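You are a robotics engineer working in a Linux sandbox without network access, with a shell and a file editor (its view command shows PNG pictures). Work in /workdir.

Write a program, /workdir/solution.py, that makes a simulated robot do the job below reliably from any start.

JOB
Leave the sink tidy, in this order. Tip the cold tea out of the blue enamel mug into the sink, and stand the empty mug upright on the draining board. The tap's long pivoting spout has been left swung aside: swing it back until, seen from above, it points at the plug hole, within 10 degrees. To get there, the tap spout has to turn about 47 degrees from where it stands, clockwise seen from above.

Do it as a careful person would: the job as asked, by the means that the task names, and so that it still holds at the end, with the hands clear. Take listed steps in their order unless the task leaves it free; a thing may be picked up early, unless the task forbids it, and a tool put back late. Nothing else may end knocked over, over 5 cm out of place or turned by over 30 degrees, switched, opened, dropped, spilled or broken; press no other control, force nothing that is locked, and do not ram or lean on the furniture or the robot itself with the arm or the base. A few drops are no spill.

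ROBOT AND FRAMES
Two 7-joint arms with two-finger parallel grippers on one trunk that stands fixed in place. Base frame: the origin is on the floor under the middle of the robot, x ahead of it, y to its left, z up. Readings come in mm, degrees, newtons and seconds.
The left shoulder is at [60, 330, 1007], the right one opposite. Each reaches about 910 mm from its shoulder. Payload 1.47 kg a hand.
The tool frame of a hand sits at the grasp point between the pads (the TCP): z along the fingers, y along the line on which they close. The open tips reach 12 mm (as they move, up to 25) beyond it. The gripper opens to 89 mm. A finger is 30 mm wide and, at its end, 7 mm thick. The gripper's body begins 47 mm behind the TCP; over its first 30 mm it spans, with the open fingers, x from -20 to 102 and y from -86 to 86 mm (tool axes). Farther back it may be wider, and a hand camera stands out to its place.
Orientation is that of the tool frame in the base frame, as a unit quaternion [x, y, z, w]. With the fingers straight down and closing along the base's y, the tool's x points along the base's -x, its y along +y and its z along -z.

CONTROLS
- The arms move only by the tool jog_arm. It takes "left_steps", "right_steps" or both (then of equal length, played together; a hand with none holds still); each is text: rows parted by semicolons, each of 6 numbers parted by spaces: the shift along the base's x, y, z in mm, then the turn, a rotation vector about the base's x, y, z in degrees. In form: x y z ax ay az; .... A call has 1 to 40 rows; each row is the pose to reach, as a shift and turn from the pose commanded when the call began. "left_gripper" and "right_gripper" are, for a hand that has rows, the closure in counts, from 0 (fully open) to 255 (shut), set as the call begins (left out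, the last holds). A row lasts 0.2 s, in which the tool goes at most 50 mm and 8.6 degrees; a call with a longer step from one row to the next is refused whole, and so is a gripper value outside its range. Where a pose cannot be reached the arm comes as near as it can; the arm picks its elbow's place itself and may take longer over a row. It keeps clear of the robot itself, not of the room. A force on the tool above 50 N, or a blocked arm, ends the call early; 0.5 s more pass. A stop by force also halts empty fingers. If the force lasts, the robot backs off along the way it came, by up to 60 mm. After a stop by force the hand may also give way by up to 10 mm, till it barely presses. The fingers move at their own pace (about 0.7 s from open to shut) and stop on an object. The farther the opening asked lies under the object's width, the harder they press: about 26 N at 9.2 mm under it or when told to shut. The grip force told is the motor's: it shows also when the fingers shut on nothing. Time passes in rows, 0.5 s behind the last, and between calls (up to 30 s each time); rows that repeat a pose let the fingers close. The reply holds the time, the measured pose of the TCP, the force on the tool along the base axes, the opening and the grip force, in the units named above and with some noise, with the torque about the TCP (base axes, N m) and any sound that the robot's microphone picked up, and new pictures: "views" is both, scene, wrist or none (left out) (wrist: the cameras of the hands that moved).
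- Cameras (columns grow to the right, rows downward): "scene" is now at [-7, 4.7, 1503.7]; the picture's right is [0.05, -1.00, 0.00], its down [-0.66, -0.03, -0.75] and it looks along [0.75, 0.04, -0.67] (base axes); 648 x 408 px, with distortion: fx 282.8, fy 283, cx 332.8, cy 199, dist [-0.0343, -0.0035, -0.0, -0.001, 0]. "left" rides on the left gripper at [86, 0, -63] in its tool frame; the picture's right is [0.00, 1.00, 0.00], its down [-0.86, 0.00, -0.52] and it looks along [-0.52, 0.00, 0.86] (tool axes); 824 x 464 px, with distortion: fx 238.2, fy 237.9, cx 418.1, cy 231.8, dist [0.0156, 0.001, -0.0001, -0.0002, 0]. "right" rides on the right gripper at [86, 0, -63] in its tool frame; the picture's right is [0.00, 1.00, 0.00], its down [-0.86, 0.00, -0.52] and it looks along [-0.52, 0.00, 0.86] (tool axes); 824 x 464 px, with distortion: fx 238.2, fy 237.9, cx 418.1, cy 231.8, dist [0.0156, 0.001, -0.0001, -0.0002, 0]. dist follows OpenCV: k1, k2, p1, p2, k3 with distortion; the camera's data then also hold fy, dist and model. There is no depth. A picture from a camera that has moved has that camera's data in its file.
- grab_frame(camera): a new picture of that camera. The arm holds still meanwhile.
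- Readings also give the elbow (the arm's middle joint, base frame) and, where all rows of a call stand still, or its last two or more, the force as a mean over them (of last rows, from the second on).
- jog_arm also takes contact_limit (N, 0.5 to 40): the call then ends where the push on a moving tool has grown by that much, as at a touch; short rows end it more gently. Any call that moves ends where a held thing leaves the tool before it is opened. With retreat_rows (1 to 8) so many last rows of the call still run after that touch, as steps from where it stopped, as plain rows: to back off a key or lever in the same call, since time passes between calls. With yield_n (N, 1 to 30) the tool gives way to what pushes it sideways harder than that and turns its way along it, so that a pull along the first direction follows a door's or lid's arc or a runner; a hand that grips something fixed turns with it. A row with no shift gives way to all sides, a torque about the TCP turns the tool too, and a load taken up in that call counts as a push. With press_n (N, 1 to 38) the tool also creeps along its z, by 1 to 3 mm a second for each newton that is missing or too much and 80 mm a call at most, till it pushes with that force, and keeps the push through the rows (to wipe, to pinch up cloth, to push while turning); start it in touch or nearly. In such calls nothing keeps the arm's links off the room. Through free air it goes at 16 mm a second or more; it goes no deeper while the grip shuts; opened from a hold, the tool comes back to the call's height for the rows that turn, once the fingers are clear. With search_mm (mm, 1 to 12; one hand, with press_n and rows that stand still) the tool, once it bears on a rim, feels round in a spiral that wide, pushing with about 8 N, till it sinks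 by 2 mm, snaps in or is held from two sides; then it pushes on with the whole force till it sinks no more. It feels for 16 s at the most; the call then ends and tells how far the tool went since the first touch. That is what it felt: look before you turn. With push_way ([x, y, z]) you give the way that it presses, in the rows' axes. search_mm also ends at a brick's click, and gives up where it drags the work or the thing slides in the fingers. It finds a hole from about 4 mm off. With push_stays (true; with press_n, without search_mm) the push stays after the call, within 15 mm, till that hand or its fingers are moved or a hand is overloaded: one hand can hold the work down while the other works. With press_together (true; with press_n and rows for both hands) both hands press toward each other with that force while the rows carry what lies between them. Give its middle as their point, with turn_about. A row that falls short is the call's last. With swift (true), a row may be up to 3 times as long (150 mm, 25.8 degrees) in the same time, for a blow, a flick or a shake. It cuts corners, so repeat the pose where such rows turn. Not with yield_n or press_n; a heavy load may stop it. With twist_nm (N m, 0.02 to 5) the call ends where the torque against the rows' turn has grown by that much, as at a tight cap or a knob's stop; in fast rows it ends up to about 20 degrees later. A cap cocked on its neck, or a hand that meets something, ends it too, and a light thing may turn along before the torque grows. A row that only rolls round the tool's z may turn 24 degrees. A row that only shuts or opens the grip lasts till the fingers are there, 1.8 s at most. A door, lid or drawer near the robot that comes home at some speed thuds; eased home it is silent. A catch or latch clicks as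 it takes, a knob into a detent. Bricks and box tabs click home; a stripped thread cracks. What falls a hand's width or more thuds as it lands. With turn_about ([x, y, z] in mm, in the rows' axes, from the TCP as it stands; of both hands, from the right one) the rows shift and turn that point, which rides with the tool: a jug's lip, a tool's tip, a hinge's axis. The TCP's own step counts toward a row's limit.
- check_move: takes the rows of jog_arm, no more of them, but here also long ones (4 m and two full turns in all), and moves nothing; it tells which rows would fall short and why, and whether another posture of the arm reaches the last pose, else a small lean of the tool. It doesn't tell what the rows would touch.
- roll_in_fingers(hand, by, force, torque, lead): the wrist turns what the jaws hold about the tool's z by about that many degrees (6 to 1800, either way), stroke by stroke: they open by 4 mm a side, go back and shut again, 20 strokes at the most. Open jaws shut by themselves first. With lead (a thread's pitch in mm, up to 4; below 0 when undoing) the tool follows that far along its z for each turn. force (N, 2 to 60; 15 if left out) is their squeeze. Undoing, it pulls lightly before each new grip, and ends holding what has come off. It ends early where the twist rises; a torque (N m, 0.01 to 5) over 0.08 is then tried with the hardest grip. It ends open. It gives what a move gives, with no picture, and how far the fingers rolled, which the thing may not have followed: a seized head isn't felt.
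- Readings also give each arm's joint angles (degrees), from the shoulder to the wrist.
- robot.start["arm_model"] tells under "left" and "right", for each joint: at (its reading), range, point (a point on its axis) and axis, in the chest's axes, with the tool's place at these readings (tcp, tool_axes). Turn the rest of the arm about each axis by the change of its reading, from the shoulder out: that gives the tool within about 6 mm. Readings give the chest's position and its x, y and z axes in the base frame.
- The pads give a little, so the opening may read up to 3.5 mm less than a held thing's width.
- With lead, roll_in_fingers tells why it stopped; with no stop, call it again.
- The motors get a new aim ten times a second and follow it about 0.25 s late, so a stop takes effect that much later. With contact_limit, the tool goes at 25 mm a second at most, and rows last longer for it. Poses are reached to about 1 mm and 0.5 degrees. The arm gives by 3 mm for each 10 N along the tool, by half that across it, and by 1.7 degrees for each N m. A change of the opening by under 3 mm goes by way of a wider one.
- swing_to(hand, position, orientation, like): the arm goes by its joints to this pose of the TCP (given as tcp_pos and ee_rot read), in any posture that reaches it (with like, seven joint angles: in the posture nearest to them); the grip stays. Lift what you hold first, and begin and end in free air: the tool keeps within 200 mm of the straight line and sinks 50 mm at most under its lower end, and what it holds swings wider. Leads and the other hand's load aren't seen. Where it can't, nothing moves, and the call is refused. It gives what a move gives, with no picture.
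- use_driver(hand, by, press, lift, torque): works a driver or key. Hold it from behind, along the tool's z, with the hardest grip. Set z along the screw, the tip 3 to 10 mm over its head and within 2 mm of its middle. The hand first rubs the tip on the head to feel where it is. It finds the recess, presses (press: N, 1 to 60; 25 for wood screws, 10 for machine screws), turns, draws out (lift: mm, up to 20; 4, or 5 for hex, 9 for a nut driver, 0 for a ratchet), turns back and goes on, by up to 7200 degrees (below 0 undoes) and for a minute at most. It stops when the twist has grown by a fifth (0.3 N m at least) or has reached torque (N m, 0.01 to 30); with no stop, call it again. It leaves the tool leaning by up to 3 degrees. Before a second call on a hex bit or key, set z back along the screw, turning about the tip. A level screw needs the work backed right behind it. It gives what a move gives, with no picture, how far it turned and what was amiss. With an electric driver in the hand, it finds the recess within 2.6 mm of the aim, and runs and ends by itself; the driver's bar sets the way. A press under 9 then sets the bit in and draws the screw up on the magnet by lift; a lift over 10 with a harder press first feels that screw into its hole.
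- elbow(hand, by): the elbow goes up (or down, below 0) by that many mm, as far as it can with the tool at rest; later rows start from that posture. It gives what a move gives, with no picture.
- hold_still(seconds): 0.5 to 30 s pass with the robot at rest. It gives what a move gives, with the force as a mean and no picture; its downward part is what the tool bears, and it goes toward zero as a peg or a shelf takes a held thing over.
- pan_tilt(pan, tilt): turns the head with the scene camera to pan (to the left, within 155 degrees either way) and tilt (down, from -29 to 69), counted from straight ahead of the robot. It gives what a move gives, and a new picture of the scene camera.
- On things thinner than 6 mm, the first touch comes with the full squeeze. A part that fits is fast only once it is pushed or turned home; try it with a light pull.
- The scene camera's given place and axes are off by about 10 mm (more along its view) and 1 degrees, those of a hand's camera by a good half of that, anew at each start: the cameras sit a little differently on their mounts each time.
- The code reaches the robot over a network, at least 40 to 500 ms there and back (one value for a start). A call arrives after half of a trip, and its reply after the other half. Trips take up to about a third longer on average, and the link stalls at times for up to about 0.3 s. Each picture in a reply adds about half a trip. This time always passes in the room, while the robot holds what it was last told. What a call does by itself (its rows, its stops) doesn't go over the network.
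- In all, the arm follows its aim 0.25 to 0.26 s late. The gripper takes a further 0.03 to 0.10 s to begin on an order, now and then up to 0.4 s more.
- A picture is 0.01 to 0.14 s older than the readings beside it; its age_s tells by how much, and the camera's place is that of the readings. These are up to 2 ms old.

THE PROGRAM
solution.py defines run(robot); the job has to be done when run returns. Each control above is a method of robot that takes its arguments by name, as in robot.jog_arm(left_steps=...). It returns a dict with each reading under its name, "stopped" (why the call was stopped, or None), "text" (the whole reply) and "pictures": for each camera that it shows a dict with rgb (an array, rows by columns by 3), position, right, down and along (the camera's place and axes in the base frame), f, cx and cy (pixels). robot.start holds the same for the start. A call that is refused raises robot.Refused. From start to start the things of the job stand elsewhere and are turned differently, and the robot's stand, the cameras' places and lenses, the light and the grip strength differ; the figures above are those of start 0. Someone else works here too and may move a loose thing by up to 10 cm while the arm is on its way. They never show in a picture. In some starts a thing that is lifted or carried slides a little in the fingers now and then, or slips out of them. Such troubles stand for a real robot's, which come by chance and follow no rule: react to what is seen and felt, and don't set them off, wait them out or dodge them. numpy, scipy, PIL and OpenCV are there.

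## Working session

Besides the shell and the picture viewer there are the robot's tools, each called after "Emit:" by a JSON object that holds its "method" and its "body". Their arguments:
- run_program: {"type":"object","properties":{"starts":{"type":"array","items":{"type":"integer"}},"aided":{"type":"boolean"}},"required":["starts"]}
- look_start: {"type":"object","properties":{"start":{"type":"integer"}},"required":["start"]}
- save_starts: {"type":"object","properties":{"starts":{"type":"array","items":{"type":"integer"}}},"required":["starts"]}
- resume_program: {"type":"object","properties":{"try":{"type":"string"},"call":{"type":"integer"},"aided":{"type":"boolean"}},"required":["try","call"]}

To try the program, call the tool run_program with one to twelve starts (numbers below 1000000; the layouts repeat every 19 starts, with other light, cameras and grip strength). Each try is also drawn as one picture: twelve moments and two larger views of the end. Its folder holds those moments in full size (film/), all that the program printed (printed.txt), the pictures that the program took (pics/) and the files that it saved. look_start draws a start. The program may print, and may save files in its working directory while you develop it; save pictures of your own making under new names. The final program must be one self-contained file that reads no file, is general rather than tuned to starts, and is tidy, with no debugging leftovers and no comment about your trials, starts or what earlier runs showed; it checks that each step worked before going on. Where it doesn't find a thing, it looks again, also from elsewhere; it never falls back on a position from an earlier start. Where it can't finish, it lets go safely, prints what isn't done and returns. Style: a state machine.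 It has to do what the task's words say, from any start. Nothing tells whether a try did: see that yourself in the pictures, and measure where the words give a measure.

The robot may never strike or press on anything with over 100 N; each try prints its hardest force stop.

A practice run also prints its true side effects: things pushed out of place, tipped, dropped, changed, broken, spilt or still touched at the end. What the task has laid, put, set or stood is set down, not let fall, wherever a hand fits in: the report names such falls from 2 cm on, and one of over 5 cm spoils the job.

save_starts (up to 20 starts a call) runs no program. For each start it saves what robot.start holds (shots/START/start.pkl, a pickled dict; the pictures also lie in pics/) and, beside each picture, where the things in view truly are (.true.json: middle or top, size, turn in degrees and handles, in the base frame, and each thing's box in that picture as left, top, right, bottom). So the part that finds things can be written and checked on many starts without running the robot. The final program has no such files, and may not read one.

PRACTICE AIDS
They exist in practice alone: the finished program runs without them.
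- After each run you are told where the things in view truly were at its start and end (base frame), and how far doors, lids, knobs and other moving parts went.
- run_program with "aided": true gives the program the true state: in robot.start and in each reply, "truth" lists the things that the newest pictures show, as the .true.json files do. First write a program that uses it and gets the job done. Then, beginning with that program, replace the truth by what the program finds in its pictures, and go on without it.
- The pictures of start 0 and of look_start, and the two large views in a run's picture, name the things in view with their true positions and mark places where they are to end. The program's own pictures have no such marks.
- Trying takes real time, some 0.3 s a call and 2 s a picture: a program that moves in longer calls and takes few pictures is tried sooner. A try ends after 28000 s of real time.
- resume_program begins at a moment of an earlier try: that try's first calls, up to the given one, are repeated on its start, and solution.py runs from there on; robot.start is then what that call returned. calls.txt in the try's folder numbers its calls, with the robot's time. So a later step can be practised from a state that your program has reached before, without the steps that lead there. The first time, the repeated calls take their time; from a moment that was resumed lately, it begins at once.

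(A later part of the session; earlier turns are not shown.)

```bash
cd /workdir/dev; cat p3_plan.py; cat proto.py; cat t_plan.py; cat cam.py
```

```text
# ------------------------------------------------------------------------ planning
PINCH_RADIUS, PINCH_DEPTH = 36.0, 8.0
HOVER = 100.0
POUR_TILT = 120.0
AMPLE, SCANT = 30.0, 4.0          # a margin beyond which more is no better; the least that will do


def pick_best(margins, costs):
    """Index of the choice with the best trade of margin against cost, or None if none will do."""
    margins = np.asarray(margins)
    if not len(margins) or margins.max() < SCANT:
        return None
    return int(np.argmax(np.where(margins < SCANT, -np.inf, np.minimum(margins, AMPLE) - np.asarray(costs))))


def pinch(azimuth, hand_of, tilt):
    """Tool pose in the mug's frame with one finger inside the rim and one outside."""
    return turn('z', azimuth) @ hand_pose((PINCH_RADIUS, 0, MUG_HEIGHT - PINCH_DEPTH), 90 * hand_of, tilt)


def standing(load, point, heading):
    """Tool pose at which the held mug stands upright at the point, the hand facing the heading."""
    tool = np.linalg.inv(load)
    facing = bearing(np.cross(tool[:3, 1], [0, 0, -1]))
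    return shift(*point) @ turn('z', heading - facing) @ tool


def board_stands(arm, sink, load):
    """Tool poses that stand the mug on the draining board, and the cost of each."""
    choices = grid((0, -35, -70), (0, 35, 70), (-30, -15, 0, 15, 30))
    poses, costs = [], []
    for dx, dy, veer in choices:
        point = sink.point(*(BOARD_MIDDLE + (dx, dy)), BOARD_Z)
        poses.append(standing(load, point, bearing(point - arm.shoulder) + veer))
        costs.append(0.12 * np.hypot(dx, dy) + 0.03 * abs(veer))
    return poses, costs


def basin_stands(arm, sink, load):
    """Tool poses that stand the mug in the open part of the basin, and the cost of each."""
    choices = grid((-50, 0, 40), (-110, -130), (-40, -20, 0, 20, 40))
    poses = []
    for x, y, veer in choices:
        point = sink.point(x, y, BASIN_Z)
        poses.append(standing(load, point, bearing(point - arm.shoulder) + veer))
    return poses, [0.03 * abs(veer) for _, _, veer in choices]


def plan_carry(arm, joints, sink, load, stands):
    """Path that brings the held mug to just above one of the stands: (path, stand) or None."""
    here = arm.forward(joints[None])[0][0]
    foot = (here @ load)[2, 3]
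    choices = grid(range(len(stands[0])), (35, 60))
    paths = []
    for index, height in choices:
        stand = stands[0][index]
        level = max((stand @ load)[2, 3], min(foot, EDGE_Z)) + height
        paths.append([raised(here, max(level - foot, 0)), raised(stand, level - (stand @ load)[2, 3]), raised(stand, 30)])
    margins, _ = arm.rate(joints, paths, sink)
    loaded, _ = arm.rate(joints, [path[:2] for path in paths], sink, load)
    best = pick_best(np.minimum(margins, loaded + 15), [stands[1][index] + 0.02 * height for index, height in choices])
    return None if best is None else (paths[best], stands[0][choices[best][0]])


def plan_grasp(arms, joints, sink, mug):
    """Best way to pinch the mug's rim: (side, way in, tool pose in the mug's frame) or None.

    The way in ends at the grasp; the mug leaves by the same way.
    """
    grips = [(azimuth, hand_of, tilt) for azimuth, hand_of, tilt in
             grid(range(45, 316, 15), (1, -1), (0, 10, 20, 30, 40, 50, 60))]
    options = []
    for side, arm in arms.items():
        found = []
        for azimuth, hand_of, tilt in grips:
            grip = pinch(azimuth, hand_of, tilt)
            grasp = mug @ grip
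            facing = bearing(np.cross(grasp[:3, 1], [0, 0, -1]))
            veer = abs(wrap(facing - bearing(grasp[:3, 3] - arm.shoulder)))
            room = (sink.distance(apply(grasp, HAND_BALLS[:, :3])) - HAND_BALLS[:, 3]).min()
            if veer > 110 or room < SCANT or grasp[2, 2] > -0.45:
                continue
            hover = grasp @ shift(0, 0, -HOVER)
            for y in (-60, 60):
                entry = moved_to(hover, sink.point(-90, np.clip(sink.local(hover[:3, 3])[1], y - 20, 200), 930))
                low = moved_to(entry, np.r_[entry[:2, 3], max(hover[2, 3], 850)])
                cost = 0.04 * veer + 0.12 * abs(tilt - 30) + 0.1 * max(0, 70 - min(azimuth, 360 - azimuth))
                found.append(([entry, low, hover, grasp], grip, tilt, cost))
        if not found:
            continue
        margins, _ = arm.rate(joints[side], [way for way, *_ in found], sink)
        reaches = {}
        for (way, grip, tilt, cost), margin in zip(found, margins):
            if tilt not in reaches:
                stands = board_stands(arm, sink, np.linalg.inv(grip))[0]
                paths = [[raised(stand, 150), raised(stand, 30)] for stand in stands]
                reaches[tilt] = arm.rate(joints[side], paths, sink)[0].max()
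            options.append((margin, cost + np.clip(2 * (AMPLE - reaches[tilt]), 0, 40), (side, way, grip)))
    best = pick_best([option[0] for option in options], [option[1] for option in options])
    return None if best is None else options[best][2]


def plan_pour(arm, joints, sink, load):
    """Path that tips the held mug over the basin, away from the fingers: a list of poses or None."""
    tool = np.linalg.inv(load)
    away = bearing(-tool[:3, 3])
    ahead = np.sign(wrap(bearing(np.cross(tool[:3, 1], [0, 0, -1])) - away))
    choices = grid((0, 30, 60), ((-70, -20), (-70, 80), (0, 60)), (800, 840, 880), (-30, 0, 30), (0, 35, 70, 105))
    paths, costs = [], []
    for skew, (x, y), height, veer, swivel in choices:
        lip_bearing = away + ahead * skew
        lip = turn('z', lip_bearing) @ shift(RIM_RADIUS, 0, MUG_HEIGHT)
        spot = sink.point(x, y, height)
        upright = standing(load, spot, bearing(spot - arm.shoulder) + veer) @ load @ lip
        upright = moved_to(upright, spot)
        paths.append([upright @ turn('z', -ahead * swivel * part) @ turn('y', POUR_TILT * part) @ np.linalg.inv(lip) @ tool
                      for part in np.linspace(0, 1, 9)])
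        costs.append(0.06 * (height - 800) + 0.03 * (abs(veer) + swivel + skew))
    margins, _ = arm.rate(joints, paths, sink, load)
    best = pick_best(margins, costs)
    return None if best is None else paths[best]


def plan_swing(arms, joints, sink, goal):
    """Best way to swing the spout to the goal bearing: (side, way in, arc) or None."""
    sweep = wrap(goal - sink.spout_bearing)
    options = []
    for side, arm in arms.items():
        choices = grid((25, 35, 45), (110, 125))
        paths = []
        for tilt, radius in choices:
            arc = [raised(hand_pose(sink.spout_point(direction, radius), direction + 180, tilt), 6)
                   for direction in sink.spout_bearing + np.linspace(0, sweep, 9)]
            paths.append([raised(arc[0], 80)] + arc + [raised(arc[-1], 70)])
        margins, _ = arm.rate(joints[side], paths, sink, with_spout=False)
        options += [(margin, 0.1 * abs(tilt - 35) + 0.1 * (125 - radius), (side, path))
                    for margin, (tilt, radius), path in zip(margins, choices, paths)]
    best = pick_best([option[0] for option in options], [option[1] for option in options])
    return None if best is None else options[best][2]


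# ------------------------------------------------------------------------ prototype
class Halt(Exception): pass
class Job:
    def __init__(s,robot):
        s.robot=robot; s.r=robot.start; s.arms={h:Arm(robot.start,h) for h in('left','right')}
    def pose(s,h):
        p=shift(*s.r[h+'_tcp_pos']); p[:3,:3]=Rotation.from_quat(s.r[h+'_ee_rot']).as_matrix(); return p
    def q(s,h): return np.radians(s.r[h+'_joint angles'])
    def log(s,tag,h):
        r=s.r; print('%.1f'%r['t'],tag,r[h+'_tcp_pos'],r[h+'_joint angles'],'F',r.get(h+'_mean force',r[h+'_contact_force']),r[h+'_ft_torque'],'w',r[h+'_gripper_width'],r[h+'_gripper_force'],r['stopped'],[v for k,v in r.items() if 'sound' in k or 'heard' in k])
        if r['stopped']: print(r['text'])
    def move(s,h,path,speed=160,spin=35,tag='move',grip=None,**kw):
        poses=[s.pose(h)]+list(path); T=[0]
        for a,b in zip(poses,poses[1:]):
            m,r=difference(a,b); T.append(T[-1]+max(np.linalg.norm(m)/speed,np.degrees(np.linalg.norm(r))/spin,1e-3))
        n=int(T[-1]/.2)+3; w=np.minimum(1,np.minimum(np.arange(1,n+1),np.arange(n,0,-1))/3); ts=np.cumsum(w)/w.sum()*T[-1]
        aims=[]
        for t in ts:
            i=min(np.searchsorted(T,t)-1,len(T)-2); aims.append(between(poses[i],poses[i+1],(t-T[i])/(T[i+1]-T[i])))
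        while aims:
            base=s.pose(h); rows=[]
            while aims and len(rows)<40:
                m,r=difference(base,aims.pop(0)); rows.append(np.r_[m,np.degrees(r)])
                if np.linalg.norm(r)>2.6: break
            a={h+'_steps':'; '.join(' '.join('%.2f'%v for v in r) for r in rows)}
            if grip is not None: a[h+'_gripper']=grip
            s.r=s.robot.jog_arm(**a,**kw); s.log(tag,h)
            if s.r['stopped']: return False
        m,r=difference(s.pose(h),poses[-1])
        if np.linalg.norm(m)>6: print('SHORT',m,np.degrees(r))
        return True
    def grip(s,h,g):
        s.r=s.robot.jog_arm(**{h+'_steps':'0 0 0 0 0 0',h+'_gripper':g}); s.log('grip',h)
    def hold(s,h,t):
        s.r=s.robot.hold_still(seconds=t); s.log('hold',h)
    def look(s,h,tag=''):
        r=s.robot.grab_frame(camera=h); t={t['name']:t for t in r['truth']}; print('   look',tag,t.get('enamel mug'),t.get('tap spout',{}).get('now')); return t
    def park(s,h):
        sg=1 if h=='left' else -1
        p=hand_pose((370,sg*460,1160),sg*10,20)
        s.r=s.robot.swing_to(hand=h,position=p[:3,3].tolist(),orientation=Rotation.from_matrix(p[:3,:3]).as_quat().tolist(),like=[10,-45,-20,125,-15,80,5]); s.log('park',h)
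def run(robot):
    np.set_printoptions(precision=1,suppress=True,linewidth=200)
    j=Job(robot); th={t['name']:t for t in robot.start['truth']}
    c=th['steel sink']['centre']; sink=Sink(shift(c[0]-27,c[1]+174,0)); sink.spout_bearing=192.9
    j.park('right'); j.park('left')
    mugof=lambda m:shift(*m['centre'][:2],640)@turn('z',m['yaw'])@shift(-16,0,0)
    mug=mugof(th['enamel mug'])
    for k in range(4):
        h,way,grip=plan_grasp(j.arms,{h:j.q(h) for h in j.arms},sink,mug); arm=j.arms[h]; load=np.linalg.inv(grip)
        print('grasp',h,'tilt',180-lean(way[3]),'pred',arm.rate(j.q(h),[way],sink)[0],np.degrees(arm.rate(j.q(h),[way],sink)[1]))
        j.move(h,way[:1],grip=120); j.look(h,'entry')
        j.move(h,way[1:3]); m2=mugof(j.look(h,'hover')['enamel mug'])
        if np.linalg.norm(m2[:3,3]-mug[:3,3])<4: break
        mug=m2; j.move(h,way[:2][::-1]); j.park(h)
    j.move(h,[way[3]@shift(0,0,-50)],speed=60); j.look(h,'near')
    j.move(h,way[3:],speed=25,contact_limit=6); j.hold(h,1); j.look(h,'at')
    j.grip(h,255); j.look(h,'gripped')
    j.move(h,[raised(way[3],25)],speed=40); j.hold(h,1.5); j.look(h,'lifted')
    j.move(h,[way[2],way[1]],speed=80)
    p=plan_pour(arm,j.q(h),sink,load); print('pred',np.degrees(arm.rate(j.q(h),[p],sink,load)[1]))
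    j.move(h,p[:1],speed=80,spin=25); j.look(h,'upright')
    for k in (3,5,6,7,8):
        j.move(h,p[{3:1,5:4}.get(k,k):k+1],speed=80,spin=25,tag='pour%d'%k); j.hold(h,1.5); j.look(h); robot.grab_frame(camera='scene')
    j.move(h,p[::-1][1:],speed=80,spin=30); j.hold(h,1.5); j.look(h,'back')
    path,stand=plan_carry(arm,j.q(h),sink,load,board_stands(arm,sink,load))
    j.move(h,path,speed=100); j.look(h,'over')
    j.move(h,[raised(stand,-12)],speed=15,contact_limit=4); print('stand',stand[:3,3]); j.look(h,'down')
    j.grip(h,120); j.look(h,'released')
    j.move(h,[j.pose(h)@shift(0,0,-110)],speed=60); j.look(h,'placed')
    j.move(h,[moved_to(j.pose(h),np.r_[420,j.pose(h)[1,3],1120])]); j.park(h)
    h,path=plan_swing(j.arms,{h:j.q(h) for h in j.arms},sink,146.4)
    j.move(h,path[:1],grip=100); j.look(h,'spout')
    j.move(h,path[1:2],speed=25,contact_limit=6); j.grip(h,205); j.look(h)
    for k in (3,5,7,9): j.move(h,path[k-1:k+1],speed=40,spin=20); j.look(h)
    j.grip(h,100); j.move(h,path[-1:],speed=60); j.look(h); j.move(h,[moved_to(j.pose(h),np.r_[450,300,1140])]); j.park(h)
import sys,json,pickle,time
exec(open('p1_geom.py').read()); exec(open('p3_plan.py').read())
np.set_printoptions(precision=0,suppress=True,linewidth=200)
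def truth(s):
    th={}
    for c in ['scene','left','right']:
        for t in json.load(open(f'../shots/{s}/pics/000_{c}.true.json'))['things']: th.setdefault(t['name'],t)
    c=th['steel sink']['centre']; sink=Sink(shift(c[0]-27,c[1]+174,0)); sink.spout_bearing=192.9
    m=th['enamel mug']; mug=shift(*m['centre'][:2],640)@turn('z',m['yaw'])@shift(-16,0,0)
    return sink,mug
PARK={'left':np.radians([11.3,-44.8,-20.5,127.6,-16.4,75.4,5.6]),'right':np.radians([17,-46.4,-26.8,121.6,-20.1,90.9,3.8])}
def whole(arms,sink,mug,tag):
    t0=time.time(); g=plan_grasp(arms,PARK,sink,mug); t1=time.time()
    if g is None: print(tag,'NO GRASP',sink.local(mug[:3,3]),bearing(mug[:3,0])); return
    side,way,grip=g; arm=arms[side]; load=np.linalg.inv(grip)
    m1,q=arm.rate(PARK[side],[way],sink); qg=q[0]
    m2,q=arm.rate(q[0],[[raised(way[3],25),way[2],way[1]]],sink)
    p=plan_pour(arm,q[0],sink,load); t2=time.time()
    out=f'{tag} {side} mug {sink.local(mug[:3,3])[:2]} tilt {180-lean(way[3]):.0f} head {bearing(np.cross(way[3][:3,1],[0,0,-1])):.0f} m {m1} {m2} q {np.degrees(qg)}'
    if p is None: print(out,'NO POUR'); return
    m3,q=arm.rate(q[0],[p],sink,load); out+=f' pour {m3} tcp {p[-1][:3,3]} el {lean(p[-1]):.0f} q {np.degrees(q[0])}'
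    m3,q=arm.rate(q[0],[p[::-1]],sink,load)
    c=plan_carry(arm,q[0],sink,load,board_stands(arm,sink,load))
    if c is None: print(out,'NO PLACE'); return
    m4,q=arm.rate(q[0],[c[0]],sink)
    print(out,'place',m4,sink.local((c[1]@load)[:3,3])[:2]-BOARD_MIDDLE,'t %.1f %.1f %.1f'%(t1-t0,t2-t1,time.time()-t2))
if __name__=='__main__':
  for s in range(19):
    st=pickle.load(open(f'../shots/{s}/start.pkl','rb')); arms={h:Arm(st,h) for h in PARK}
    sink,mug=truth(s); whole(arms,sink,mug,s)
    w=plan_swing(arms,PARK,sink,146.4); print('    swing',w and (w[0],arms[w[0]].rate(PARK[w[0]],[w[1]],sink,with_spout=False)[0],round(180-lean(w[1][1]))))
import numpy as np, cv2, json
from PIL import Image
def load(path):
    d=json.load(open(path+'.json')); d={k:(np.array(v,float) if isinstance(v,list) else v) for k,v in d.items()}
    d['rgb']=np.array(Image.open(path+'.png').convert('RGB')); return d
def proj(p,X):
    X=np.asarray(X,float); R=np.array([p['right'],p['down'],p['along']]); c=(X-p['position'])@R.T
    z=np.maximum(c[...,2],1e-3); x=c[...,0]/z; y=c[...,1]/z; k1,k2,p1,p2,k3=p['dist']; r2=np.minimum(x*x+y*y,5)
    s=1+k1*r2+k2*r2*r2+k3*r2**3
    return np.stack([p['f']*(x*s+2*p1*x*y+p2*(r2+2*x*x))+p['cx'],p['fy']*(y*s+p1*(r2+2*y*y)+2*p2*x*y)+p['cy']],-1)
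def ray(p,uv):
    K=np.array([[p['f'],0,p['cx']],[0,p['fy'],p['cy']],[0,0,1]])
    n=cv2.undistortPoints(np.array(uv,float).reshape(-1,1,2),K,np.array(p['dist'],float)).reshape(-1,2)
    d=np.c_[n,np.ones(len(n))]@np.array([p['right'],p['down'],p['along']]); return d/np.linalg.norm(d,axis=1,keepdims=True)
def onz(p,uv,z):
    d=ray(p,uv); return p['position']+d*((z-p['position'][2])/d[:,2])[:,None]
def tri(obs):
    A=np.zeros((3,3));b=np.zeros(3)
    for p,uv in obs:
        d=ray(p,uv)[0]; M=np.eye(3)-np.outer(d,d); A+=M; b+=M@p['position']
    X=np.linalg.solve(A,b); return X,[np.round(proj(p,X)-uv,1) for p,uv in obs]
def ortho(p,z,x0,x1,y0,y1,res=1,grid=50,gain=1):
    xs=np.arange(x1,x0,-res); ys=np.arange(y1,y0,-res); Y,X=np.meshgrid(ys,xs)
    uv=proj(p,np.stack([X,Y,np.full(X.shape,z)],-1)).astype(np.float32)
    im=cv2.remap(p['rgb'],uv[...,0],uv[...,1],cv2.INTER_CUBIC)
    im=(255*(im/255.)**(1/gain)).astype(np.uint8)
    if grid:
        o=im.copy()
        for x in range(int(np.ceil(x0/grid))*grid,x1,grid):
            r=int((x1-x)/res); cv2.line(o,(0,r),(o.shape[1],r),(255,255,0),1); cv2.putText(im,str(x),(0,r-2),0,.35,(0,255,0))
        for y in range(int(np.ceil(y0/grid))*grid,y1,grid):
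            c=int((y1-y)/res); cv2.line(o,(c,0),(c,o.shape[0]),(255,255,0),1); cv2.putText(im,str(y),(c+1,10),0,.35,(0,255,0))
        im=cv2.addWeighted(im,.75,o,.25,0)
    return im
def sheet(ims,n,path):
    h=max(i.shape[0] for i in ims); w=max(i.shape[1] for i in ims)
    W=np.zeros((h*((len(ims)+n-1)//n),w*n,3),np.uint8)
    for k,i in enumerate(ims): W[k//n*h:k//n*h+i.shape[0],k%n*w:k%n*w+i.shape[1]]=i
    Image.fromarray(W).save(path)
def plane(p,o,a,b,a0,a1,b0,b1,res=0.5,grid=20,gain=1.3):
    As=np.arange(a0,a1,res); Bs=np.arange(b1,b0,-res); A,B=np.meshgrid(As,Bs)
    uv=proj(p,np.array(o)+A[...,None]*np.array(a)+B[...,None]*np.array(b)).astype(np.float32)
    im=cv2.remap(p['rgb'],uv[...,0],uv[...,1],cv2.INTER_CUBIC); im=(255*(im/255.)**(1/gain)).astype(np.uint8); q=im.copy()
    for x in range(int(np.ceil(a0/grid))*grid,a1,grid):
        c=int((x-a0)/res); cv2.line(q,(c,0),(c,q.shape[0]),(255,255,0),1); cv2.putText(im,str(x),(c+1,10),0,.35,(255,0,0))
    for y in range(int(np.ceil(b0/grid))*grid,b1,grid):
        r=int((b1-y)/res); cv2.line(q,(0,r),(q.shape[1],r),(255,255,0),1); cv2.putText(im,str(y),(0,r-2),0,.35,(255,0,0))
    return cv2.addWeighted(im,.75,q,.25,0)
```

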